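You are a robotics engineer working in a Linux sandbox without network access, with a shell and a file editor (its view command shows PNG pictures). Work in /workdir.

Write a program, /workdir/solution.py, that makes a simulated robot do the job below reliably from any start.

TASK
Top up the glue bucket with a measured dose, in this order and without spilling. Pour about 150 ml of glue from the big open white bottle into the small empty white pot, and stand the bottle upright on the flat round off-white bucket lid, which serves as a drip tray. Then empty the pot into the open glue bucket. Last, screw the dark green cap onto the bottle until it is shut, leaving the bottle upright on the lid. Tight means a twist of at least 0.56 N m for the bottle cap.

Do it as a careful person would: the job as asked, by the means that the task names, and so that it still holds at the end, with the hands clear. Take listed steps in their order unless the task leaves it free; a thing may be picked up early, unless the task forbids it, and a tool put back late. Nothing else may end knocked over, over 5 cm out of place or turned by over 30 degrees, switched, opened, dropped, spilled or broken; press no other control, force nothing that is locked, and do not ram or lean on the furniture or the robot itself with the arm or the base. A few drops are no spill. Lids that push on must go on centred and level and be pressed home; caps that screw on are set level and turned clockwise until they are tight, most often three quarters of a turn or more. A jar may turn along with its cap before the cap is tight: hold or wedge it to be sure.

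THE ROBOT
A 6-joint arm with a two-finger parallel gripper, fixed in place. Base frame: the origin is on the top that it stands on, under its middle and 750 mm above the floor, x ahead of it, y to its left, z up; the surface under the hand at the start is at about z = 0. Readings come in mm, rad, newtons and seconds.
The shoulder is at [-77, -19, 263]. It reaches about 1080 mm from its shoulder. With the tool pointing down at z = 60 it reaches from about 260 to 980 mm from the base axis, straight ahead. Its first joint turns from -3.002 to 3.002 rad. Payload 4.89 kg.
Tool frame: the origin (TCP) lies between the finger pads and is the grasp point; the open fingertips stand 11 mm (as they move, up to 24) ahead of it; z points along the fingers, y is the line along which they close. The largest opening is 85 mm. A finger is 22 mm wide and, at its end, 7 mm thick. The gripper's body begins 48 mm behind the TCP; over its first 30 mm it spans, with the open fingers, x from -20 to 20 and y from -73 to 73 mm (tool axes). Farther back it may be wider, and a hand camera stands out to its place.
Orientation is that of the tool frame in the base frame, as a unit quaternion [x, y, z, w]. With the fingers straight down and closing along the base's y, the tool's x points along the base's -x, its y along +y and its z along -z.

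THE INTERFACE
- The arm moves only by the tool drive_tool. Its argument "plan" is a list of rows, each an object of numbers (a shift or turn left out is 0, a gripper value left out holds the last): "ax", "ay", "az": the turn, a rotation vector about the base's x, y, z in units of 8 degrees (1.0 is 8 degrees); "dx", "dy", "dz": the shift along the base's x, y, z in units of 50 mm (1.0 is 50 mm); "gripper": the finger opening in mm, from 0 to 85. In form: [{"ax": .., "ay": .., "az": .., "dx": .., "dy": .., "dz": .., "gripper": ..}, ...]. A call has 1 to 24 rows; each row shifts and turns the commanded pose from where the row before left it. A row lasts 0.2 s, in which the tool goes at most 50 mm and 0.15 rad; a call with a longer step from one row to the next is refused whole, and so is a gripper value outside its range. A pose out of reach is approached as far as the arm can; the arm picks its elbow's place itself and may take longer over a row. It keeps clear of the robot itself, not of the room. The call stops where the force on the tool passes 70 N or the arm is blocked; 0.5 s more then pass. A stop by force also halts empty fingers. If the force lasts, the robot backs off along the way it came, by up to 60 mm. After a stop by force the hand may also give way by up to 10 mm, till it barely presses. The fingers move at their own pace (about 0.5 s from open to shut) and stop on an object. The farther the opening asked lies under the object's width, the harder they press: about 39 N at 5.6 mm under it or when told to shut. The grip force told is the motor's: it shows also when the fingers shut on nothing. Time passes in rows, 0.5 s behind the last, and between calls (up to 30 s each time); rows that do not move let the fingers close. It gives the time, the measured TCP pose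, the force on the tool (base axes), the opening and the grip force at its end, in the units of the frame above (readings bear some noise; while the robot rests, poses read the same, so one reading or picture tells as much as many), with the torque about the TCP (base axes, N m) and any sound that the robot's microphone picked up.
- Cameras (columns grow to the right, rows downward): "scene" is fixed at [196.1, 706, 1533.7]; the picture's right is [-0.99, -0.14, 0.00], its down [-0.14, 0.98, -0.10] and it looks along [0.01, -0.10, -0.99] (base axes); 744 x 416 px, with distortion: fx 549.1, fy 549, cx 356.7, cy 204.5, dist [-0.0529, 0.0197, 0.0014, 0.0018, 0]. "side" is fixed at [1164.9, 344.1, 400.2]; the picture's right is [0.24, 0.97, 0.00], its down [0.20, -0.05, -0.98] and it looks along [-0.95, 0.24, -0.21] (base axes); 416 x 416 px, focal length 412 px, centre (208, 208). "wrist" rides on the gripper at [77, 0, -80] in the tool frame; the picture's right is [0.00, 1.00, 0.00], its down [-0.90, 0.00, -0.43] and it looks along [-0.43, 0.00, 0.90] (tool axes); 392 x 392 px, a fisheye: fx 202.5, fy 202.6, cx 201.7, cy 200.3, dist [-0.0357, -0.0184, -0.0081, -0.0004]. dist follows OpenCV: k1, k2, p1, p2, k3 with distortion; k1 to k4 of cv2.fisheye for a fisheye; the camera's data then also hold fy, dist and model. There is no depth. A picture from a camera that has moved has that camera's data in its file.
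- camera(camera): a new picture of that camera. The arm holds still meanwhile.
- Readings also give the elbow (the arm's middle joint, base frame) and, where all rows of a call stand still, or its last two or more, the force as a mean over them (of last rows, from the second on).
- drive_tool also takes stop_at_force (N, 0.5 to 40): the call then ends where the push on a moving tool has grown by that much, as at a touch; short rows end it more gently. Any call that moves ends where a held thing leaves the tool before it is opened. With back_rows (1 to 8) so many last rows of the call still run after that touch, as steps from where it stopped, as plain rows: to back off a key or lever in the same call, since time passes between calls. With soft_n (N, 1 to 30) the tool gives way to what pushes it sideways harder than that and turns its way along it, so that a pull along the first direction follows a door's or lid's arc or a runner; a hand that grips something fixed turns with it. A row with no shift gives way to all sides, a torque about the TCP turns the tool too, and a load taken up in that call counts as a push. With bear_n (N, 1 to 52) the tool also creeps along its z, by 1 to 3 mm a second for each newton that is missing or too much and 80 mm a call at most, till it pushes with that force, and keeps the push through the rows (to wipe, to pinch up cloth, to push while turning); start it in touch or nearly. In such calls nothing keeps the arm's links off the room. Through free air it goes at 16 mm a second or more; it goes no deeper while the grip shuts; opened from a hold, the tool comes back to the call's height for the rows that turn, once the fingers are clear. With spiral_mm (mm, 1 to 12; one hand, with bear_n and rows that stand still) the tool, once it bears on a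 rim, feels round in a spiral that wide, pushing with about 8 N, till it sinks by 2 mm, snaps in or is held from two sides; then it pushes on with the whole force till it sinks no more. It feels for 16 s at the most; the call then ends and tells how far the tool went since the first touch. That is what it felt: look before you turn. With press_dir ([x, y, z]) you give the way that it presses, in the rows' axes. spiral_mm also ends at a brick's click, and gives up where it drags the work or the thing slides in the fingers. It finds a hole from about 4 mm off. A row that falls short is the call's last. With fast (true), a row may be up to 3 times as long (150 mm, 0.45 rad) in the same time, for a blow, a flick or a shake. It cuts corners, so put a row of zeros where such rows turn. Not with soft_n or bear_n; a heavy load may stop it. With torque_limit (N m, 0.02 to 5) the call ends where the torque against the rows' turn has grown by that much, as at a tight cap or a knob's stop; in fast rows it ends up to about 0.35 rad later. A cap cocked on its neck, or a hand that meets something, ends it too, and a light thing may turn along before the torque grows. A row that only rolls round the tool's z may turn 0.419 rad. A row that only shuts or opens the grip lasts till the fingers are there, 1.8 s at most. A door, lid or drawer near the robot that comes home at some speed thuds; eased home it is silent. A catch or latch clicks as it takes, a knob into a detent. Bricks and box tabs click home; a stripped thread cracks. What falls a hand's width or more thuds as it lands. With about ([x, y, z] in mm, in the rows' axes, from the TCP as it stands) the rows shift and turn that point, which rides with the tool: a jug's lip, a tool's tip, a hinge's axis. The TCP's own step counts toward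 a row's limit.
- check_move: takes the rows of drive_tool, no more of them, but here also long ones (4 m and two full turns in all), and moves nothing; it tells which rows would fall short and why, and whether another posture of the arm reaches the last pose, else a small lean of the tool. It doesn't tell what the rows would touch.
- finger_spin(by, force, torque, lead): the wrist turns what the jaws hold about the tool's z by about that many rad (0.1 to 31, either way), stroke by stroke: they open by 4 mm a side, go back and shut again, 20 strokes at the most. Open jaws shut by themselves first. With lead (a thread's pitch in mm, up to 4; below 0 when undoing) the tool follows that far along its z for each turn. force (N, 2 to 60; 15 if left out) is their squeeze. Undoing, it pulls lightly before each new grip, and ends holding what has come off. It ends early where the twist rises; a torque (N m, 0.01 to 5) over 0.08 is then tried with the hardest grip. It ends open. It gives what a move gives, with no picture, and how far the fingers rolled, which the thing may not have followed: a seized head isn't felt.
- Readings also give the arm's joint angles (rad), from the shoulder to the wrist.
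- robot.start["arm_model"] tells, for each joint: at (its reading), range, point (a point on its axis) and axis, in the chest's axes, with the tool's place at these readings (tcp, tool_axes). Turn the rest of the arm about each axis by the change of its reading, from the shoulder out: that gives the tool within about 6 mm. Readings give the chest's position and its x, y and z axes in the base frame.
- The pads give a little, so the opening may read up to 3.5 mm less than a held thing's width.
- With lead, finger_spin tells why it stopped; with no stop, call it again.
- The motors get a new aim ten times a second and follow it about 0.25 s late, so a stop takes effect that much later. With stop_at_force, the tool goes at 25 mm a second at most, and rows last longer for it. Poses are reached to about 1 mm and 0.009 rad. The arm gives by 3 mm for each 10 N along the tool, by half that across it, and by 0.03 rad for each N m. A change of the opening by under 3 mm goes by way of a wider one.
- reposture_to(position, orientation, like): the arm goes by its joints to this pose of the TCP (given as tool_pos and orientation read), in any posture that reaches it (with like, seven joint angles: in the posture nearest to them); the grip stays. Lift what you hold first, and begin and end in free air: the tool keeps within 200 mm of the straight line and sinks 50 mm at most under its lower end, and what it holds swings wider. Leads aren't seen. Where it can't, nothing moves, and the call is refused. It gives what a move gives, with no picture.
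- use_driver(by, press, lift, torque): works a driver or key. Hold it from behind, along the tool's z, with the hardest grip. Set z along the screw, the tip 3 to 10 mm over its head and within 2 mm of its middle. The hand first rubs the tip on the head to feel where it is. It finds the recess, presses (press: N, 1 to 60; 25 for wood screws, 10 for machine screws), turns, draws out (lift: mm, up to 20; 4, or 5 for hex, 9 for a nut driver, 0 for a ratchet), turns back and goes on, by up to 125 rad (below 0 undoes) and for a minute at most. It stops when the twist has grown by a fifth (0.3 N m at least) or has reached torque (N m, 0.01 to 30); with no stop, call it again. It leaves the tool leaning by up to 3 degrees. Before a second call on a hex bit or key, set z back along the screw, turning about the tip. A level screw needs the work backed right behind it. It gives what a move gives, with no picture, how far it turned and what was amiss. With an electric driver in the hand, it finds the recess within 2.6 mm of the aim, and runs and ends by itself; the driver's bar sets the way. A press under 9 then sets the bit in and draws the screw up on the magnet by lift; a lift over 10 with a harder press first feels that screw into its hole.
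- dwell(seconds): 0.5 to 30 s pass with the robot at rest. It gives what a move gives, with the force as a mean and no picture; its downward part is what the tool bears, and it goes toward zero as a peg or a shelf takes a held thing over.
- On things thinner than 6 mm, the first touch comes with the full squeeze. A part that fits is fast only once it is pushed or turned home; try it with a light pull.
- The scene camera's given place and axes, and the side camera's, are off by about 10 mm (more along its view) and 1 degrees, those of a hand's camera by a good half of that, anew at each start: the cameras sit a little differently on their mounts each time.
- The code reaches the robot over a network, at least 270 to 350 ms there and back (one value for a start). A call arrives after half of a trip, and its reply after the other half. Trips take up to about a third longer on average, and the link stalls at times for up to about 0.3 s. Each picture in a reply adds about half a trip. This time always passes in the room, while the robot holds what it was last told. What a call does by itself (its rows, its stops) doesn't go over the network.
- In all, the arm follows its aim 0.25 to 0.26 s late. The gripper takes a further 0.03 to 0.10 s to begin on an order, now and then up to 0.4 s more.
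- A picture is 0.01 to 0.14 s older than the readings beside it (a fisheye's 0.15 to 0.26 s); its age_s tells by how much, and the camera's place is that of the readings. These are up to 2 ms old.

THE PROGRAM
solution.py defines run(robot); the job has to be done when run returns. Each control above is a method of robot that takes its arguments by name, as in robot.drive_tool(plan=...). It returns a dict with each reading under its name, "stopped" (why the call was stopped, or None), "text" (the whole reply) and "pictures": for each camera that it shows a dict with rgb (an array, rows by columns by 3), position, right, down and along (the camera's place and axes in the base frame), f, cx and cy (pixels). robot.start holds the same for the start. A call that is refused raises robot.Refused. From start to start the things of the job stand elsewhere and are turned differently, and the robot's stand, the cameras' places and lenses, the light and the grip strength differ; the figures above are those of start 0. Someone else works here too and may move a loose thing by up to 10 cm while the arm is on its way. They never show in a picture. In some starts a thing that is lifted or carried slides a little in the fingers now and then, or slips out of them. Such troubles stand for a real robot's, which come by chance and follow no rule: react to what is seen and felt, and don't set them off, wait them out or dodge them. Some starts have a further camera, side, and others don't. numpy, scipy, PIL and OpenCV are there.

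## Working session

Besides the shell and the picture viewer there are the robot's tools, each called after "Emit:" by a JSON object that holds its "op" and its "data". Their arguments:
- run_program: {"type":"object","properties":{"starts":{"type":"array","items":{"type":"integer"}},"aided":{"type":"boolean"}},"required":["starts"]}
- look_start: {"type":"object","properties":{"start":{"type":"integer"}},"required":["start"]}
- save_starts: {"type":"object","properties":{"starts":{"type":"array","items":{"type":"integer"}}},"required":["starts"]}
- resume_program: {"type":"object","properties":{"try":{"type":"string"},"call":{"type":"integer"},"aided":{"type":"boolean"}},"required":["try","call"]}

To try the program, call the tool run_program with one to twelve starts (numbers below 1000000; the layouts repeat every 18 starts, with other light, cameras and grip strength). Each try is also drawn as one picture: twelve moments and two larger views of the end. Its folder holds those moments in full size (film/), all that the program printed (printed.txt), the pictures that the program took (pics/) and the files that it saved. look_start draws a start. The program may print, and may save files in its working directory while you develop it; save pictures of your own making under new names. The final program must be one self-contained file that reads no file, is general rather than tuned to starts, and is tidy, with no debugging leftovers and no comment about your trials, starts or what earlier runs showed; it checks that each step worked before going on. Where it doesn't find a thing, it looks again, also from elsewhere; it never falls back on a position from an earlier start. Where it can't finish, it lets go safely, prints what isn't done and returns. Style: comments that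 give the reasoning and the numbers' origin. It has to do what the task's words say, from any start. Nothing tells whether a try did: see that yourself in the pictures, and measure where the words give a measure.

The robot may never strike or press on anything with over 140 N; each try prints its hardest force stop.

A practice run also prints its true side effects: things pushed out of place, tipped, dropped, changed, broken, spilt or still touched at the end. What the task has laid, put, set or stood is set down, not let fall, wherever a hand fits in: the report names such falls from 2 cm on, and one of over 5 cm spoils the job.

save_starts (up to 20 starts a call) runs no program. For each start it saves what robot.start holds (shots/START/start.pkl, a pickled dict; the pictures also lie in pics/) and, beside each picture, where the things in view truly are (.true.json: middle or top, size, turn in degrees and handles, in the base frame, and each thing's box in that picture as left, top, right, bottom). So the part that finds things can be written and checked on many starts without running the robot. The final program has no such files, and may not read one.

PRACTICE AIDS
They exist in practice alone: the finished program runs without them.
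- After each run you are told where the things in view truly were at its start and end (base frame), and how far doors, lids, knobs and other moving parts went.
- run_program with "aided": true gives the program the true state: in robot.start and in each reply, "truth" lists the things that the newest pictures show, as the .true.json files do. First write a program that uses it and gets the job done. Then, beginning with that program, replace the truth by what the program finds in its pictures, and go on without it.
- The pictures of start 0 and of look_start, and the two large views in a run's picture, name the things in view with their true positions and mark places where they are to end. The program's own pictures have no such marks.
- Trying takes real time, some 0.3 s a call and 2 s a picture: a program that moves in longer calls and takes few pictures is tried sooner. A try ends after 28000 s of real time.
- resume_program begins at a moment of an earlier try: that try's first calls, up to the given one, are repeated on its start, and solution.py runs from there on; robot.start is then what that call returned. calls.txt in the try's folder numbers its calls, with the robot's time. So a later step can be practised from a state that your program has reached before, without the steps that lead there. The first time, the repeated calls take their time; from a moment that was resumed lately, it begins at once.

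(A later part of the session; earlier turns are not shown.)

Emit:
{"op": "run_program", "data": {"starts": [115,111,108,112,7,14,1,3]}}

```text
start 115: the program ran to its end; ended at 498 s after 203 calls; force stops 0; side effects: none; picture: runs/050_start115/film.png
truly, at the start (base frame, mm): glue refill bottle middle [103.0, 824.0, 119.0], turned 173.0 degrees; glue pot middle [553.0, 797.0, 45.0], turned -97.0 degrees; bucket lid middle [291.0, 562.0, 5.0], turned 0.0 degrees; glue bucket middle [269.0, 273.0, 95.0], turned -172.0 degrees
truly, at the end (base frame, mm): glue refill bottle middle [293.0, 565.0, 128.0], turned 142.0 degrees; glue pot middle [460.0, 482.0, 45.0], turned -145.0 degrees; bucket lid middle [292.0, 563.0, 4.0], turned -1.0 degrees; glue bucket middle [269.0, 273.0, 95.0], turned -172.0 degrees; bottle cap middle [293.0, 565.0, 243.0], turned -110.0 degrees; foil scrap middle [246.0, 435.0, 3.0], turned -180.0 degrees; bucket handle middle [322.0, 281.0, 94.0], turned to -135.0 degrees (shut -135.0, open 135.0); empty sachet middle [402.0, 432.0, 5.0], its own corners [[380.0, 451.0, 0.0], [372.0, 425.0, 1.0], [421.0, 408.0, 3.0], [431.0, 441.0, 0.0]], 77% lying open; paper scrap middle [218.0, 408.0, 2.0], turned 180.0 degrees; wrapper scrap middle [385.0, 364.0, 3.0], turned 180.0 degrees; empty sachet middle [134.0, 398.0, 4.0], its own corners [[170.0, 412.0, 0.0], [130.0, 437.0, 3.0], [106.0, 390.0, 1.0], [139.0, 359.0, 0.0]], 95% lying open; paper scrap middle [83.0, 481.0, 2.0], turned -180.0 degrees; foam strip middle [494.0, 376.0, 14.0]
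truly, parts that move: bucket handle turns from -135 (shut) to 135 (open) degrees: -135 at the start, -135 to -135 on the way, -135 at the end
q6 -1.79 STOP stopped in row 7: the force on the tool changed by as much as was asked; the commanded pos
# 469 push<tighten_cap<close_bottle 5  p [291.7 563.6 274.1] F [-0.4 -1.  11. ] T [-0.08  0.04  0.  ] w 24.3 q6 -1.79 
# 471 push<tighten_cap<close_bottle 6  p [291.6 563.5 273.8] F [-1.3 -0.8 25.7] T [-0.04  0.06 -0.1 ] w 24.8 q6 -1.80 
# 473 push<tighten_cap<close_bottle 6  p [292.1 564.1 273.6] F [-3.1 -2.5 42.4] T [-0.26  0.17 -0.04] w 25.8 q6 -1.80 
# 475 push<twist_cap<tighten_cap 6  p [291.9 563.4 273. ] F [-2.  -4.1 57.1] T [-0.13  0.09  0.  ] w 27.6 q6 -1.80 
# 476 push<twist_cap<tighten_cap 4  p [291.9 563.  272.8] F [-2.3 -3.1 60.1] T [0.08 0.03 0.01] w 28.1 q6 -1.80 
# 478 push<twist_cap<tighten_cap 4  p [291.6 563.1 272.5] F [-0.9 -2.  63.8] T [ 0.17 -0.02  0.01] w 28.9 q6 -1.80 
# 480 twist_cap<tighten_cap<close_bottle 3  p [291.3 563.2 272.5] F [-0.7 -2.  63.6] T [ 0.23 -0.07  0.4 ] w 28.9 q6 -1.72 
# 481 push<twist_cap<tighten_cap 4  p [291.3 562.9 272.4] F [-0.7  0.3 63.4] T [ 0.29 -0.06  0.13] w 28.9 q6 -1.71 
# 483 twist_cap<tighten_cap<close_bottle 3  p [290.9 563.  272.6] F [-0.7 -2.  63.8] T [ 0.21 -0.04  0.53] w 28.9 q6 -1.64 
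# 484 push<twist_cap<tighten_cap 4  p [291.  562.9 272.5] F [-1.3  0.4 65.6] T [ 0.31 -0.15  0.26] w 28.9 q6 -1.62 
# 486 twist_cap<tighten_cap<close_bottle 3  p [290.9 562.9 272.4] F [-1.4  1.  65.9] T [ 0.29 -0.22  0.7 ] w 29.5 q6 -1.55 
# 487 push<twist_cap<tighten_cap 4  p [291.  562.9 272.4] F [-1.4  0.9 65.4] T [ 0.29 -0.22  0.25] w 29.5 q6 -1.53 
# 489 twist_cap<tighten_cap<close_bottle 3  p [290.8 562.8 272.4] F [-0.3  1.8 64.6] T [ 0.31 -0.26  0.65] w 29.5 q6 -1.46 
# 492 retreat<tighten_cap<close_bottle 9  p [290.4 562.3 274.9] F [-0.5 -0.1  2.1] T [-0.03  0.02 -0.04] w 24.1 q6 -1.46 STOP stopped in row 9: the held thing left the tool; the commanded pose is now the measured one
# 493 retreat<tighten_cap<close_bottle 2  p [290.8 563.4 280.9] F [0.2 0.3 0.3] T [0.03 0.02 0.01] w 24.1 q6 -1.46 
# 494 grip<tighten_cap<close_bottle 1  p [290.8 563.4 280.7] F [ 0.2  0.1 -0.2] T [ 0.02  0.01 -0.03] w 69.9 q6 -1.46 
# 495 retreat<tighten_cap<close_bottle 1  p [290.7 563.4 303.3] F [-0.2 -0.1  0.4] T [ 0.02  0.03 -0.05] w 69.9 q6 -1.46 
Tightened the cap with 0.63 N m.
#      spot lid fish [290.4 562.5   0. ] d [0.2 1. ] sh 0.77 r 102.0 ok 
#      spot lid scene [290.8 561.3   0. ] d [ 0.7 -0.2] sh 0.81 r 101.3 ok 
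# 498  2  p [289.  561.8 363.1] F [0.4 0.5 0.3] T [-0.01 -0.01 -0.03] w 85.5 q6 -1.46 
Done.

start 111: the program ran to its end; ended at 521 s after 220 calls; force stops 0; side effects: none; picture: runs/050_start111/film.png
truly, at the start (base frame, mm): glue refill bottle middle [198.0, 786.0, 119.0], turned -180.0 degrees; glue pot middle [441.0, 861.0, 45.0], turned 7.0 degrees; bucket lid middle [280.0, 620.0, 5.0], turned -180.0 degrees; glue bucket middle [269.0, 323.0, 95.0], turned -172.0 degrees
truly, at the end (base frame, mm): glue refill bottle middle [282.0, 621.0, 128.0], turned 148.0 degrees; glue pot middle [104.0, 551.0, 48.0], turned 143.0 degrees; bucket lid middle [281.0, 620.0, 4.0], turned 179.0 degrees; glue bucket middle [269.0, 323.0, 95.0], turned -172.0 degrees; bottle cap middle [282.0, 621.0, 243.0], turned -143.0 degrees; foil scrap middle [246.0, 485.0, 3.0], turned -180.0 degrees; bucket handle middle [322.0, 331.0, 94.0], turned to -135.0 degrees (shut -135.0, open 135.0); paper scrap middle [218.0, 458.0, 2.0], turned 180.0 degrees; empty sachet middle [402.0, 482.0, 5.0], its own corners [[380.0, 501.0, 0.0], [372.0, 476.0, 1.0], [421.0, 458.0, 4.0], [431.0, 492.0, 0.0]], 76% lying open; paper scrap middle [83.0, 530.0, 2.0], turned -180.0 degrees; empty sachet middle [134.0, 448.0, 4.0], its own corners [[170.0, 462.0, 0.0], [130.0, 487.0, 3.0], [106.0, 440.0, 1.0], [139.0, 409.0, 0.0]], 95% lying open; wrapper scrap middle [385.0, 414.0, 3.0], turned 180.0 degrees
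truly, parts that move: bucket handle turns from -135 (shut) to 135 (open) degrees: -135 at the start, -135 to -135 on the way, -135 at the end
ose_bottle 6  p [281.6 620.9 273.7] F [-1.8 -2.  22.7] T [-0.2   0.12  0.  ] w 24.7 q6 -1.78 
# 491 push<tighten_cap<close_bottle 7  p [281.4 620.8 273.5] F [-2.2 -2.9 40.7] T [-0.25  0.18 -0.03] w 24.4 q6 -1.78 
# 493 push<twist_cap<tighten_cap 6  p [281.1 620.6 273.2] F [-1.  -3.9 54.4] T [-0.22  0.21 -0.01] w 26.1 q6 -1.78 
# 495 push<twist_cap<tighten_cap 5  p [281.5 620.6 273.2] F [-3.6 -2.9 59.7] T [-0.16  0.24  0.  ] w 26.9 q6 -1.78 
# 497 push<twist_cap<tighten_cap 4  p [281.2 620.1 273. ] F [ 0.  -1.2 65.8] T [-0.12  0.09  0.02] w 27.7 q6 -1.78 
# 499 twist_cap<tighten_cap<close_bottle 3  p [281.1 620.2 273. ] F [ 0.9  0.3 63.3] T [-0.04  0.07  0.44] w 27.7 q6 -1.71 
# 500 push<twist_cap<tighten_cap 4  p [281.4 620.3 273. ] F [-2.2 -1.2 65.6] T [-0.08  0.15  0.14] w 27.2 q6 -1.70 
# 502 twist_cap<tighten_cap<close_bottle 3  p [281.3 621.  273. ] F [-1.3 -4.2 65.4] T [-0.16  0.1   0.45] w 26.8 q6 -1.62 
# 504 push<twist_cap<tighten_cap 4  p [281.1 620.5 272.9] F [-0.2 -1.4 65.3] T [-0.03  0.03  0.2 ] w 27.6 q6 -1.61 
# 505 twist_cap<tighten_cap<close_bottle 3  p [281.4 620.8 272.9] F [-2.7 -0.3 65.8] T [-0.09  0.06  0.58] w 27.3 q6 -1.54 
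# 507 push<twist_cap<tighten_cap 4  p [280.9 620.1 272.7] F [ 1.6  1.8 63.4] T [ 0.05 -0.02  0.21] w 27.7 q6 -1.52 
# 508 twist_cap<tighten_cap<close_bottle 3  p [280.6 619.9 272.6] F [-0.3 -0.7 63.2] T [ 0.07 -0.11  0.69] w 27.7 q6 -1.44 
# 510 push<twist_cap<tighten_cap 4  p [280.3 620.1 272.6] F [ 1.7 -1.  65.8] T [ 0.08 -0.17  0.21] w 27.7 q6 -1.43 
# 511 twist_cap<tighten_cap<close_bottle 3  p [279.8 619.6 272.2] F [ 0.9  3.2 65.7] T [ 0.31 -0.29  0.64] w 28.0 q6 -1.35 
# 514 retreat<tighten_cap<close_bottle 9  p [280.2 618.4 275.9] F [-0.3  0.1  0.4] T [ 0.01  0.   -0.01] w 23.6 q6 -1.35 STOP stopped in row 9: the held thing left the tool; the commanded pose is now the measured one
# 515 retreat<tighten_cap<close_bottle 2  p [281.  619.5 281. ] F [ 0.3 -0.2  0.5] T [ 0.   -0.01 -0.02] w 23.6 q6 -1.36 
# 517 grip<tighten_cap<close_bottle 1  p [281.  619.5 280.8] F [-0.2 -0.1  0.1] T [0.04 0.02 0.02] w 70.4 q6 -1.36 
# 518 retreat<tighten_cap<close_bottle 1  p [280.7 617.6 302.7] F [ 0.4  0.4 -0.5] T [-0.03 -0.03  0.01] w 70.4 q6 -1.36 
Tightened the cap with 0.64 N m.
#      spot lid fish [280.8 620.    0. ] d [0.4 0.1] sh 0.72 r 102.0 ok 
#      spot lid scene [281.7 618.7   0. ] d [ 1.3 -1.2] sh 0.78 r 101.3 ok 
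# 521  2  p [278.7 614.6 363.9] F [ 0.3  0.3 -0.3] T [-0.03  0.    0.02] w 85.0 q6 -1.36 
Done.

start 108: the program ran to its end; ended at 522 s after 221 calls; force stops 0; side effects: none; picture: runs/050_start108/film.png
truly, at the start (base frame, mm): glue refill bottle middle [284.0, 853.0, 119.0], turned 54.0 degrees; glue pot middle [618.0, 678.0, 45.0], turned -1.0 degrees; bucket lid middle [288.0, 659.0, 5.0], turned -175.0 degrees; glue bucket middle [319.0, 323.0, 95.0], turned -172.0 degrees
truly, at the end (base frame, mm): glue refill bottle middle [293.0, 662.0, 128.0], turned 101.0 degrees; glue pot middle [88.0, 478.0, 45.0], turned -29.0 degrees; bucket lid middle [289.0, 661.0, 4.0], turned -176.0 degrees; glue bucket middle [319.0, 323.0, 95.0], turned -172.0 degrees; bottle cap middle [293.0, 662.0, 243.0], turned -106.0 degrees; foil scrap middle [296.0, 485.0, 3.0], turned -180.0 degrees; paper scrap middle [133.0, 531.0, 2.0], turned -180.0 degrees; empty sachet middle [184.0, 448.0, 4.0], its own corners [[220.0, 462.0, 0.0], [180.0, 487.0, 3.0], [156.0, 440.0, 1.0], [189.0, 409.0, 0.0]], 95% lying open; empty sachet middle [452.0, 482.0, 5.0], its own corners [[430.0, 501.0, 0.0], [422.0, 476.0, 1.0], [471.0, 458.0, 4.0], [481.0, 492.0, 0.0]], 76% lying open; bucket handle middle [372.0, 330.0, 94.0], turned to -135.0 degrees (shut -135.0, open 135.0)
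truly, parts that move: bucket handle turns from -135 (shut) to 135 (open) degrees: -135 at the start, -135 to -135 on the way, -135 at the end
.  ] w 23.8 q6 1.38 STOP stopped in row 8: the force on the tool changed by as much as was asked; the commanded pos
# 492 push<tighten_cap<close_bottle 5  p [290.8 659.  274.2] F [-0.3  0.2  9.5] T [-0.01  0.   -0.04] w 23.8 q6 1.38 
# 494 push<tighten_cap<close_bottle 6  p [291.5 659.6 273.9] F [-1.5 -0.7 23.3] T [-0.1   0.06  0.  ] w 24.9 q6 1.38 
# 496 push<tighten_cap<close_bottle 7  p [291.3 660.  273.4] F [-1.2 -3.4 41.1] T [-0.24  0.1   0.02] w 26.5 q6 1.38 
# 499 push<twist_cap<tighten_cap 6  p [291.5 659.7 272.8] F [-2.8 -4.3 54.8] T [-0.16  0.08 -0.03] w 27.9 q6 1.38 
# 501 push<twist_cap<tighten_cap 5  p [291.2 659.2 272.6] F [-1.  -3.8 60.4] T [ 0.07 -0.04 -0.01] w 28.8 q6 1.38 
# 502 push<twist_cap<tighten_cap 4  p [291.2 659.  272.5] F [-2.4 -2.7 63.7] T [ 0.18 -0.06 -0.01] w 29.2 q6 1.37 
# 504 twist_cap<tighten_cap<close_bottle 3  p [290.7 659.2 272.5] F [ 0.1 -1.9 64. ] T [ 0.25 -0.13  0.43] w 29.2 q6 1.45 
# 505 push<twist_cap<tighten_cap 4  p [290.9 659.4 272.5] F [-1.9 -1.8 63.8] T [ 0.28 -0.11  0.12] w 29.2 q6 1.45 
# 507 twist_cap<tighten_cap<close_bottle 3  p [290.7 659.2 272.3] F [-2.   1.4 63.5] T [ 0.36 -0.21  0.56] w 30.2 q6 1.54 
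# 508 push<twist_cap<tighten_cap 4  p [290.5 659.5 272.4] F [-0.1 -1.  65.8] T [ 0.3  -0.25  0.23] w 30.2 q6 1.55 
# 510 twist_cap<tighten_cap<close_bottle 3  p [290.5 659.7 272.3] F [-1.  -1.7 65.6] T [ 0.23 -0.27  0.71] w 30.2 q6 1.62 
# 511 push<twist_cap<tighten_cap 4  p [290.2 659.5 272.2] F [-0.   1.  65.5] T [ 0.34 -0.36  0.26] w 30.5 q6 1.64 
# 513 twist_cap<tighten_cap<close_bottle 3  p [290.3 659.6 272.1] F [-1.7  1.5 64.5] T [ 0.33 -0.35  0.66] w 30.5 q6 1.71 
# 515 retreat<tighten_cap<close_bottle 9  p [289.3 658.2 275.1] F [-0.6 -0.6  1.2] T [-0.05  0.01 -0.02] w 24.3 q6 1.71 STOP stopped in row 9: the held thing left the tool; the commanded pose is now the measured one
# 517 retreat<tighten_cap<close_bottle 2  p [291.8 660.7 281.4] F [ 0.1  0.6 -0.1] T [-0.04 -0.01 -0.01] w 24.3 q6 1.71 
# 518 grip<tighten_cap<close_bottle 1  p [291.8 660.7 281.3] F [-0.3 -0.  -0.2] T [-0.01 -0.02  0.02] w 70.8 q6 1.71 
# 519 retreat<tighten_cap<close_bottle 1  p [291.5 660.5 303.4] F [-0.1 -0.3  0.3] T [0.01 0.03 0.01] w 70.8 q6 1.71 
Tightened the cap with 0.64 N m.
#      spot lid fish [289.7 659.8   0. ] d [1.6 1.6] sh 0.73 r 102.3 ok 
#      spot lid scene [289.3 659.6   0. ] d [1.2 1.4] sh 0.80 r 101.5 ok 
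# 522  2  p [289.8 657.  363.6] F [ 0.  -0.4 -0.1] T [ 0.    0.01 -0.04] w 85.1 q6 1.71 
Done.

start 112: the program ran to its end; ended at 484 s after 270 calls; force stops 0; side effects: none; picture: runs/050_start112/film.png
truly, at the start (base frame, mm): glue refill bottle middle [223.0, 821.0, 119.0], turned -10.0 degrees; glue pot middle [485.0, 673.0, 45.0], turned -151.0 degrees; bucket lid middle [280.0, 620.0, 5.0], turned -180.0 degrees; glue bucket middle [269.0, 323.0, 95.0], turned -172.0 degrees; honeycomb pad middle [399.0, 75.0, 314.0], turned -80.0 degrees; honeycomb pad middle [404.0, 77.0, 284.0], turned -80.0 degrees; honeycomb pad middle [405.0, 77.0, 254.0], turned -80.0 degrees; honeycomb pad middle [261.0, 93.0, 314.0], turned -83.0 degrees; honeycomb pad middle [262.0, 96.0, 284.0], turned -84.0 degrees; honeycomb pad middle [403.0, 73.0, 224.0], turned -79.0 degrees; honeycomb pad middle [260.0, 93.0, 254.0], turned -82.0 degrees; honeycomb pad middle [408.0, 69.0, 194.0], turned -80.0 degrees; honeycomb pad middle [257.0, 94.0, 224.0], turned -83.0 degrees; honeycomb pad middle [405.0, 75.0, 164.0], turned -80.0 degrees; honeycomb pad middle [256.0, 96.0, 194.0], turned -83.0 degrees; honeycomb pad middle [457.0, -111.0, 344.0], turned -81.0 degrees
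truly, at the end (base frame, mm): glue refill bottle middle [281.0, 306.0, 134.0], turned -139.0 degrees; glue pot middle [97.0, 561.0, 47.0], turned -158.0 degrees; bucket lid middle [280.0, 620.0, 5.0], turned -180.0 degrees; glue bucket middle [269.0, 323.0, 95.0], turned -172.0 degrees; honeycomb pad middle [261.0, 93.0, 314.0], turned -83.0 degrees; honeycomb pad middle [399.0, 75.0, 314.0], turned -80.0 degrees; honeycomb pad middle [262.0, 96.0, 284.0], turned -84.0 degrees
truly, parts that move: bucket handle turns from -135 (shut) to 135 (open) degrees: -135 at the start, -135 to -135 on the way, -135 at the end
 0. ] d [0.5 2. ] sh 0.76 r 91.5 ok 
#      spot bucket scene [268.3 322.2   0. ] d [-0.6  0.8] sh 0.97 r 93.3 ok 
#      spot pot fish [ 95.6 566.4   0. ] d [-0.6  1.4] sh 0.84 r 52.3 ok 
#      spot pot scene [ 96.4 564.    0. ] d [ 0.2 -1. ] sh 1.00 r 53.6 ok 
#      spot cap fish [  2.4 826.6   0. ] d [ 1.7 -1.9] sh 1.00 r 18.5 no 
#      spot cap scene [  0.2 828.5   0. ] d [-0.5  0. ] sh 1.00 r 22.0 ok 
#      spot bottle fish [327.7 297.5   9. ] d [15.7 -7.1] sh 0.43 r 19.2 no 
# 447 go<approach<take 1  p [406.7 295.4 296.8] F [-0.1 -0.2  0. ] T [ 0.05 -0.02 -0.03] w 84.8 q6 0.17 
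Looking for the bottle from elsewhere.
# 450 travel_to<travel<seek 11  p [360.9 309.5 445.3] F [-0.9  0.3 -0.3] T [-0.03 -0.02  0.  ] w 84.8 q6 1.18 
#      spot bottle scene [281.5 292.3   9. ] d [-30.5 -12.3] sh 0.66 r 13.0 no 
#      spot bottle fish [276. 311.   9.] d [-36.    6.4] sh 0.50 r 20.5 no 
# 458 travel_to<travel<seek 25  p [307.4 353.8 448.8] F [-0.2 -0.2  0.9] T [-0.03 -0.01 -0.03] w 84.8 q6 -1.81 
#      spot bottle scene [275.7 299.1   9. ] d [-36.4  -5.5] sh 0.51 r 18.9 no 
#      spot bottle fish [287.  297.9   9. ] d [-25.1  -6.7] sh 0.52 r 20.2 no 
# 460 travel_to<travel<seek 3  p [306.4 351.  537.6] F [ 0.3 -0.4  0.2] T [0.   0.01 0.02] w 84.8 q6 -1.81 
#      spot bottle scene [290.2 300.9   9. ] d [-21.9  -3.7] sh 0.56 r 26.1 no 
#      spot bottle fish [282.7 295.1   9. ] d [-29.3  -9.5] sh 0.50 r 20.2 no 
# 469 travel_to<travel<seek 25  p [361.2 312.1 536.8] F [-0.8  0.5 -0.2] T [-0.01  0.02  0.04] w 84.8 q6 1.18 
#      spot bottle scene [289.1 294.1   9. ] d [-22.9 -10.5] sh 0.61 r 19.8 ok 
#      spot bottle fish [277.7 311.1   9. ] d [-34.4   6.5] sh 0.50 r 23.2 no 
# 472 travel_to<travel<seek 4  p [360.5 308.8 647.6] F [ 0.1 -0.1  0.6] T [0.   0.03 0.01] w 84.8 q6 1.18 
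#      spot bottle scene [279.3 297.7   9. ] d [-32.7  -6.9] sh 0.52 r 16.7 no 
#      spot bottle fish [157.3 487.9   9. ] d [-154.8  183.3] sh 0.59 r 14.8 no 
# 481 travel_to<travel<seek 25  p [307.8 354.  648.1] F [-0.2  0.3  0.6] T [-0.04 -0.04  0.02] w 84.8 q6 -1.81 
#      spot bottle scene [281.4 292.6   9. ] d [-30.7 -12. ] sh 0.52 r 13.1 no 
#      spot bottle fish [123.9 655.1   9. ] d [-188.1  350.5] sh 0.94 r 19.9 ok 
Trouble while trying to pour 150 ml into the pot: the bottle isn't to be seen standing anywhere near.
#    truth {}
#    truth {}
Not done: pour 150 ml into the pot; stand the bottle on the lid; empty the pot into the bucket; screw the cap on tight.

start 7: the program ran to its end; ended at 46 s after 38 calls; force stops 0; side effects: none; picture: runs/050_start7/film.png
truly, at the start (base frame, mm): glue refill bottle middle [103.0, 824.0, 119.0], turned 173.0 degrees; glue pot middle [553.0, 797.0, 45.0], turned -97.0 degrees; bucket lid middle [291.0, 562.0, 5.0], turned 0.0 degrees; glue bucket middle [269.0, 273.0, 95.0], turned -172.0 degrees
truly, at the end (base frame, mm): glue refill bottle middle [103.0, 824.0, 119.0], turned 173.0 degrees; glue pot middle [553.0, 797.0, 45.0], turned -97.0 degrees; bucket lid middle [291.0, 562.0, 5.0], turned 0.0 degrees; glue bucket middle [269.0, 273.0, 95.0], turned -172.0 degrees; honeycomb pad middle [261.0, 43.0, 314.0], turned -83.0 degrees; honeycomb pad middle [399.0, 25.0, 314.0], turned -80.0 degrees; honeycomb pad middle [262.0, 46.0, 284.0], turned -84.0 degrees; honeycomb pad middle [404.0, 27.0, 284.0], turned -80.0 degrees; honeycomb pad middle [260.0, 43.0, 254.0], turned -82.0 degrees; honeycomb pad middle [405.0, 27.0, 254.0], turned -80.0 degrees; honeycomb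 pad middle [257.0, 44.0, 224.0], turned -83.0 degrees; bucket handle middle [322.0, 280.0, 94.0], turned to -135.0 degrees (shut -135.0, open 135.0); honeycomb pad middle [403.0, 23.0, 224.0], turned -79.0 degrees; honeycomb pad middle [256.0, 46.0, 194.0], turned -83.0 degrees; honeycomb pad middle [408.0, 19.0, 194.0], turned -80.0 degrees; honeycomb pad middle [256.0, 49.0, 164.0], turned -84.0 degrees
truly, parts that move: bucket handle turns from -135 (shut) to 135 (open) degrees: -135 at the start, -135 to -135 on the way, -135 at the end
# inject True -7.9
# 4 travel_to<survey<insist 12  p [290.6 554.5 538.2] F [0.6 0.  0.8] T [-0.04  0.04  0.  ] w 85.3 q6 2.36 
# 8 travel_to<survey<insist 13  p [289.8 553.4 540.1] F [ 0.6 -0.6  1.3] T [ 0.    0.02 -0.04] w 85.3 q6 0.78 
# 11 travel_to<survey<insist 13  p [291.2 554.9 540.4] F [-0.7 -0.4 -0.7] T [0.   0.05 0.03] w 85.3 q6 -0.79 
# 15 travel_to<survey<insist 13  p [291.1 553.7 540.7] F [ 0.2 -0.4 -0.5] T [ 0.02 -0.01 -0.03] w 85.3 q6 -2.36 
# 22 travel_to<travel<survey 8  p [291.4 363.8 480.4] F [ 1.  -0.3  0.1] T [0.01 0.02 0.02] w 85.3 q6 -1.80 
# 30 travel_to<travel<survey 25  p [348.1 321.5 481.1] F [-0.2 -0.1 -0.3] T [ 0.04  0.   -0.02] w 85.3 q6 1.17 
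Trouble while trying to pour 150 ml into the pot: no free place for the pot beside the bucket.
#    truth {}
#    truth {}
Trouble while trying to pour 150 ml into the pot: no free place for the pot beside the bucket.
#    truth {}
#    truth {}
Trouble while trying to pour 150 ml into the pot: no free place for the pot beside the bucket.
#    truth {}
#    truth {}
Trouble while trying to pour 150 ml into the pot: no free place for the pot beside the bucket.
#    truth {}
#    truth {}
Trouble while trying to pour 150 ml into the pot: no free place for the pot beside the bucket.
#    truth {}
#    truth {}
Trouble while trying to pour 150 ml into the pot: no free place for the pot beside the bucket.
#    truth {}
#    truth {}
Trouble while trying to pour 150 ml into the pot: no free place for the pot beside the bucket.
#    truth {}
#    truth {}
Trouble while trying to pour 150 ml into the pot: no free place for the pot beside the bucket.
#    truth {}
#    truth {}
Trouble while trying to pour 150 ml into the pot: no free place for the pot beside the bucket.
#    truth {}
#    truth {}
Trouble while trying to pour 150 ml into the pot: no free place for the pot beside the bucket.
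#    truth {}
#    truth {}
Trouble while trying to pour 150 ml into the pot: no free place for the pot beside the bucket.
#    truth {}
#    truth {}
Trouble while trying to pour 150 ml into the pot: no free place for the pot beside the bucket.
#    truth {}
#    truth {}
Not done: pour 150 ml into the pot; stand the bottle on the lid; empty the pot into the bucket; screw the cap on tight.

start 14: the program ran to its end; ended at 353 s after 188 calls; force stops 0; side effects: pad b was pushed out of place; picture: runs/050_start14/film.png
truly, at the start (base frame, mm): glue refill bottle middle [37.0, 650.0, 119.0], turned 162.0 degrees; glue pot middle [593.0, 655.0, 45.0], turned 19.0 degrees; bucket lid middle [238.0, 732.0, 5.0], turned -97.0 degrees; glue bucket middle [269.0, 273.0, 95.0], turned -172.0 degrees; honeycomb pad middle [399.0, 25.0, 314.0], turned -80.0 degrees; honeycomb pad middle [261.0, 43.0, 314.0], turned -83.0 degrees; honeycomb pad middle [404.0, 27.0, 284.0], turned -80.0 degrees; honeycomb pad middle [262.0, 46.0, 284.0], turned -84.0 degrees; honeycomb pad middle [405.0, 27.0, 254.0], turned -80.0 degrees; honeycomb pad middle [260.0, 43.0, 254.0], turned -82.0 degrees; honeycomb pad middle [403.0, 23.0, 224.0], turned -79.0 degrees; honeycomb pad middle [257.0, 44.0, 224.0], turned -83.0 degrees; honeycomb pad middle [256.0, 46.0, 194.0], turned -83.0 degrees; honeycomb pad middle [408.0, 19.0, 194.0], turned -80.0 degrees; bucket handle middle [322.0, 280.0, 94.0], turned to -135.0 degrees (shut -135.0, open 135.0); honeycomb pad middle [256.0, 49.0, 164.0], turned -84.0 degrees
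truly, at the end (base frame, mm): glue refill bottle middle [283.0, 258.0, 132.0], turned -50.0 degrees; glue pot middle [387.0, 536.0, 45.0], turned -9.0 degrees; bucket lid middle [238.0, 732.0, 5.0], turned -97.0 degrees; glue bucket middle [269.0, 272.0, 95.0], turned -172.0 degrees
truly, parts that move: bucket handle turns from -135 (shut) to 135 (open) degrees: -135 at the start, -135 to -135 on the way, -135 at the end
0. ] d [ 0.3 -0.2] sh 1.00 r 101.6 ok 
#      spot bucket fish [270.4 270.2   0. ] d [ 2.1 -0. ] sh 0.62 r 93.6 no 
#      spot bucket scene [268.1 270.5   0. ] d [-0.3  0.3] sh 0.91 r 93.3 ok 
#      spot pot scene [386.7 536.4   0. ] d [1.  1.3] sh 1.00 r 53.7 ok 
#      spot cap fish [-45.3 713.6   0. ] d [-45.4 -64.8] sh 0.54 r 22.3 no 
#      spot cap scene [ -0.2 778.4   0. ] d [-0.3  0. ] sh 1.00 r 22.0 ok 
#      spot bottle fish [322.1 291.6   9. ] d [43.9 30.4] sh 0.48 r 21.1 no 
# 315 go<approach<take 1  p [362.5 303.1 296. ] F [-0.4  0.1  0.2] T [ 0.02 -0.01  0.06] w 85.3 q6 -0.00 
Looking for the bottle from elsewhere.
# 318 travel_to<travel<seek 13  p [362.3 307.5 447.3] F [-0.5  0.  -0.7] T [ 0.02 -0.01 -0.04] w 85.3 q6 1.18 
#      spot bottle scene [264.  262.6   9. ] d [-14.2   1.4] sh 0.64 r 22.8 no 
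#      spot bottle fish [279.7 268.8   9. ] d [1.5 7.6] sh 0.52 r 20.8 no 
# 327 travel_to<travel<seek 25  p [308.  353.3 448.6] F [ 0.5 -0.4  0.3] T [-0.01 -0.01 -0.02] w 85.3 q6 -1.81 
#      spot bottle scene [263.3 262.6   9. ] d [-14.9   1.4] sh 0.63 r 22.4 no 
#      spot bottle fish [325.4 227.9   9. ] d [ 47.3 -33.3] sh 0.79 r 18.2 ok 
# 330 travel_to<travel<seek 3  p [307.9 352.8 537. ] F [-0.1 -0.5 -0.4] T [-0.03 -0.03  0.01] w 85.3 q6 -1.80 
#      spot bottle scene [295.2 255.6   9. ] d [17.  -5.5] sh 0.53 r 22.4 no 
#      spot bottle fish [382.6 447.4   9. ] d [104.5 186.2] sh 0.57 r 18.5 no 
# 338 travel_to<travel<seek 25  p [363.2 306.2 536. ] F [-0.1  0.1 -0.5] T [-0.04  0.01  0.02] w 85.3 q6 1.17 
#      spot bottle scene [294.2 249.7   9. ] d [ 16.  -11.5] sh 0.59 r 19.1 no 
#      spot bottle fish [277.4 266.4   9. ] d [-0.7  5.2] sh 0.51 r 20.3 no 
# 342 travel_to<travel<seek 4  p [361.8 307.9 647.6] F [0.3 0.1 0. ] T [ 0.   -0.03  0.01] w 85.3 q6 1.18 
#      spot bottle scene [300.9 249.4   9. ] d [ 22.8 -11.8] sh 0.49 r 21.1 no 
#      spot bottle fish [276.  264.9   9. ] d [-2.2  3.7] sh 0.59 r 20.7 no 
# 350 travel_to<travel<seek 25  p [310.5 353.1 646.5] F [-0.1  0.1 -0.3] T [ 0.01 -0.01  0.03] w 85.3 q6 -1.81 
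#      spot bottle scene [292.5 250.2   9. ] d [ 14.3 -11. ] sh 0.52 r 19.9 no 
#      spot bottle fish [123.6 622.7   9. ] d [-154.6  361.5] sh 0.80 r 19.9 ok 
Trouble while trying to pour 150 ml into the pot: the bottle isn't to be seen standing anywhere near.
#    truth {}
#    truth {}
Not done: pour 150 ml into the pot; stand the bottle on the lid; empty the pot into the bucket; screw the cap on tight.

start 1: the program ran to its end; ended at 269 s after 136 calls; force stops 0; side effects: none; picture: runs/050_start1/film.png
truly, at the start (base frame, mm): glue refill bottle middle [697.0, -521.0, 119.0], turned 40.0 degrees; glue pot middle [342.0, -411.0, 45.0], turned -152.0 degrees; bucket lid middle [495.0, -240.0, 5.0], turned -45.0 degrees; glue bucket middle [713.0, -38.0, 95.0], turned -37.0 degrees
truly, at the end (base frame, mm): glue refill bottle middle [719.0, -18.0, 130.0], turned 23.0 degrees; glue pot middle [776.0, -325.0, 45.0], turned -72.0 degrees; bucket lid middle [495.0, -240.0, 5.0], turned -45.0 degrees; glue bucket middle [713.0, -38.0, 95.0], turned -37.0 degrees; honeycomb pad middle [881.0, 119.0, 314.0], turned 52.0 degrees; honeycomb pad middle [878.0, 118.0, 284.0], turned 51.0 degrees; honeycomb pad middle [796.0, 229.0, 314.0], turned 55.0 degrees; honeycomb pad middle [791.0, 232.0, 284.0], turned 55.0 degrees; honeycomb pad middle [882.0, 119.0, 254.0], turned 53.0 degrees; honeycomb pad middle [790.0, 232.0, 254.0], turned 55.0 degrees; honeycomb pad middle [883.0, 116.0, 224.0], turned 52.0 degrees; honeycomb pad middle [794.0, 234.0, 224.0], turned 56.0 degrees; honeycomb pad middle [882.0, 114.0, 194.0], turned 52.0 degrees; honeycomb pad middle [794.0, 240.0, 194.0], turned 55.0 degrees; honeycomb pad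 middle [881.0, 111.0, 164.0], turned 51.0 degrees; honeycomb pad middle [792.0, 234.0, 164.0], turned 55.0 degrees
truly, parts that move: bucket handle turns from -135 (shut) to 135 (open) degrees: -135 at the start, -135 to -135 on the way, -135 at the end
2 q6 -1.72 
#      spot bottle scene [726.2 -21.7   9. ] d [-1.7 -8.9] sh 0.52 r 20.8 no 
#      spot bottle fish [711.8  -2.3   9. ] d [-16.1  10.4] sh 0.60 r 20.2 no 
Trouble while trying to pour 150 ml into the pot: the bottle isn't to be seen standing anywhere near.
#    truth {}
#    truth {}
# 239 travel_to<travel<approach 16  p [642.5  30.9 295.9] F [-0.1 -0.1 -0.4] T [-0.03 -0.03 -0.01] w 85.2 q6 -2.89 
#      spot lid scene [ 495.1 -239.3    0. ] d [0.2 0.9] sh 1.00 r 101.4 ok 
#      spot bucket fish [712.8 -37.9   0. ] d [-0.9 -0.9] sh 0.59 r 91.6 no 
#      spot bucket scene [713.5 -37.7   0. ] d [-0.2 -0.7] sh 0.98 r 93.2 ok 
#      spot pot fish [ 775.5 -325.2    0. ] d [-0.2 -0.4] sh 0.92 r 53.7 ok 
#      spot pot scene [ 775.7 -325.     0. ] d [-0.1 -0.2] sh 1.00 r 53.5 ok 
#      spot cap fish [ 545.  -585.3    0. ] d [-2.1 -1. ] sh 0.96 r 20.3 ok 
#      spot cap scene [ 547.3 -584.8    0. ] d [ 0.2 -0.4] sh 1.00 r 22.0 ok 
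#      spot bottle fish [693.2  -0.5   9. ] d [-34.6  12.3] sh 0.43 r 19.7 no 
# 242 go<approach<take 1  p [642.7  30.8 295.7] F [-0.2  0.1 -0.2] T [-0.01 -0.02  0.02] w 85.2 q6 -2.89 
Looking for the bottle from elsewhere.
# 246 travel_to<travel<seek 18  p [729.9  22.  445.2] F [ 0.  -0.2  0.3] T [ 0.02 -0.01 -0.02] w 85.2 q6 -1.72 
#      spot bottle scene [730.8 -18.8   9. ] d [ 2.9 -6.1] sh 0.56 r 21.9 no 
#      spot bottle fish [712.9  -5.5   9. ] d [-14.9   7.2] sh 0.47 r 20.4 no 
# 254 travel_to<travel<seek 25  p [727.2 -48.  449.7] F [ 0.7  0.6 -0.6] T [ 0.01 -0.01  0.  ] w 85.2 q6 1.31 
#      spot bottle scene [730.4 -19.7   9. ] d [ 2.6 -6.9] sh 0.56 r 22.5 no 
#      spot bottle fish [722.6 -19.4   9. ] d [-5.3 -6.6] sh 0.63 r 21.1 ok 
# 258 travel_to<travel<seek 4  p [725.3 -47.6 539.3] F [-0.6  0.1 -0.2] T [-0.02 -0.06  0.01] w 85.2 q6 1.31 
#      spot bottle scene [727.7 -17.7   9. ] d [-0.2 -4.9] sh 0.56 r 20.0 no 
#      spot bottle fish [748.5  27.8   9. ] d [20.7 40.5] sh 0.70 r 15.2 no 
# 266 travel_to<travel<seek 25  p [729.8  20.9 534.9] F [-0.5 -0.6 -0.2] T [ 0.   -0.02  0.02] w 85.2 q6 -1.72 
#      spot bottle scene [725.1 -21.9   9. ] d [-2.8 -9.1] sh 0.58 r 20.8 no 
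#      spot bottle fish [733.5 -31.6   9. ] d [  5.6 -18.9] sh 0.51 r 20.4 no 
Trouble while trying to pour 150 ml into the pot: the bottle isn't to be seen standing anywhere near.
#    truth {}
#    truth {}
Not done: pour 150 ml into the pot; stand the bottle on the lid; empty the pot into the bucket; screw the cap on tight.

start 3: the program ran to its end; ended at 325 s after 176 calls; force stops 0; side effects: none; picture: runs/050_start3/film.png
truly, at the start (base frame, mm): glue refill bottle middle [198.0, 786.0, 119.0], turned -180.0 degrees; glue pot middle [441.0, 861.0, 45.0], turned 7.0 degrees; bucket lid middle [280.0, 620.0, 5.0], turned -180.0 degrees; glue bucket middle [269.0, 323.0, 95.0], turned -172.0 degrees; honeycomb pad middle [399.0, 75.0, 314.0], turned -80.0 degrees; honeycomb pad middle [261.0, 93.0, 314.0], turned -83.0 degrees; honeycomb pad middle [404.0, 77.0, 284.0], turned -80.0 degrees; honeycomb pad middle [262.0, 96.0, 284.0], turned -84.0 degrees; honeycomb pad middle [405.0, 77.0, 254.0], turned -80.0 degrees; honeycomb pad middle [260.0, 93.0, 254.0], turned -82.0 degrees; honeycomb pad middle [403.0, 73.0, 224.0], turned -79.0 degrees; honeycomb pad middle [257.0, 94.0, 224.0], turned -83.0 degrees; honeycomb pad middle [408.0, 69.0, 194.0], turned -80.0 degrees; honeycomb pad middle [457.0, -111.0, 344.0], turned -81.0 degrees; honeycomb pad middle [256.0, 96.0, 194.0], turned -83.0 degrees; honeycomb pad middle [405.0, 75.0, 164.0], turned -80.0 degrees
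truly, at the end (base frame, mm): glue refill bottle middle [259.0, 306.0, 131.0], turned 169.0 degrees; glue pot middle [94.0, 558.0, 48.0], turned 138.0 degrees; bucket lid middle [280.0, 620.0, 5.0], turned -180.0 degrees; glue bucket middle [269.0, 323.0, 95.0], turned -172.0 degrees; honeycomb pad middle [261.0, 93.0, 314.0], turned -83.0 degrees
truly, parts that move: bucket handle turns from -135 (shut) to 135 (open) degrees: -135 at the start, -135 to -135 on the way, -135 at the end
8.9 620.5   0. ] d [-0.3 -0.8] sh 1.00 r 101.6 ok 
#      spot bucket fish [269.8 322.1   0. ] d [1.6 0.1] sh 0.57 r 93.6 no 
#      spot bucket scene [268.4 322.4   0. ] d [0.2 0.4] sh 0.93 r 93.2 ok 
#      spot pot fish [ 89.9 564.5   0. ] d [-2.7  1.7] sh 0.63 r 52.4 no 
#      spot pot scene [ 93.  561.3   0. ] d [ 0.4 -1.5] sh 1.00 r 53.7 ok 
#      spot cap scene [ -0.6 829.7   0. ] d [-0.2 -0.2] sh 0.90 r 21.6 ok 
#      spot bottle fish [311.5 318.5   9. ] d [27.9  3.5] sh 0.47 r 19.2 no 
# 286 go<approach<take 1  p [369.5 355.9 297.2] F [ 0.  -0.3 -0.3] T [0.03 0.03 0.01] w 85.3 q6 0.03 
Looking for the bottle from elsewhere.
# 290 travel_to<travel<seek 13  p [337.2 331.9 446.1] F [0.2 0.5 0.1] T [0.   0.01 0.  ] w 85.3 q6 1.18 
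#      spot bottle scene [232.7 305.7   9. ] d [-51.   -9.2] sh 0.54 r 15.9 no 
#      spot bottle fish [248.4 304.    9. ] d [-35.2 -10.9] sh 0.48 r 22.1 no 
# 298 travel_to<travel<seek 25  p [280.1 370.9 446.7] F [-0.7  0.1  0.6] T [0.01 0.01 0.  ] w 85.3 q6 -1.81 
#      spot bottle scene [241.8 326.1   9. ] d [-41.9  11.1] sh 0.54 r 21.0 no 
#      spot bottle fish [251.7 296.6   9. ] d [-32.  -18.4] sh 0.47 r 19.4 no 
# 301 travel_to<travel<seek 4  p [282.  370.5 535.7] F [-0.5  0.3  0.6] T [ 0.   -0.03  0.  ] w 85.3 q6 -1.80 
#      spot bottle scene [250.5 313.2   9. ] d [-33.2  -1.7] sh 0.58 r 27.3 no 
#      spot bottle fish [242.2 300.2   9. ] d [-41.5 -14.8] sh 0.61 r 15.2 no 
# 310 travel_to<travel<seek 25  p [336.2 329.7 539.2] F [ 0.6 -0.2 -0.8] T [ 0.   -0.04  0.02] w 85.3 q6 1.18 
#      spot bottle scene [245.7 295.6   9. ] d [-38.  -19.4] sh 0.52 r 25.3 no 
#      spot bottle fish [239.6 328.7   9. ] d [-44.1  13.7] sh 0.51 r 20.7 no 
# 313 travel_to<travel<seek 4  p [337.5 331.5 646.4] F [0.3 0.6 1.3] T [0.   0.   0.02] w 85.3 q6 1.18 
#      spot bottle scene [261.7 296.    9. ] d [-21.9 -19. ] sh 0.67 r 15.6 no 
#      spot bottle fish [241.6 322.8   9. ] d [-42.1   7.9] sh 0.51 r 18.5 no 
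# 322 travel_to<travel<seek 25  p [280.1 369.5 647. ] F [ 0.3 -0.8  0. ] T [ 0.04 -0.04  0.  ] w 85.3 q6 -1.81 
#      spot bottle scene [245.4 297.    9. ] d [-38.3 -17.9] sh 0.57 r 25.8 no 
#      spot bottle fish [248.8 313.1   9. ] d [-34.9  -1.9] sh 0.52 r 19.3 no 
Trouble while trying to pour 150 ml into the pot: the bottle isn't to be seen standing anywhere near.
#    truth {}
#    truth {}
Not done: pour 150 ml into the pot; stand the bottle on the lid; empty the pot into the bucket; screw the cap on tight.
```

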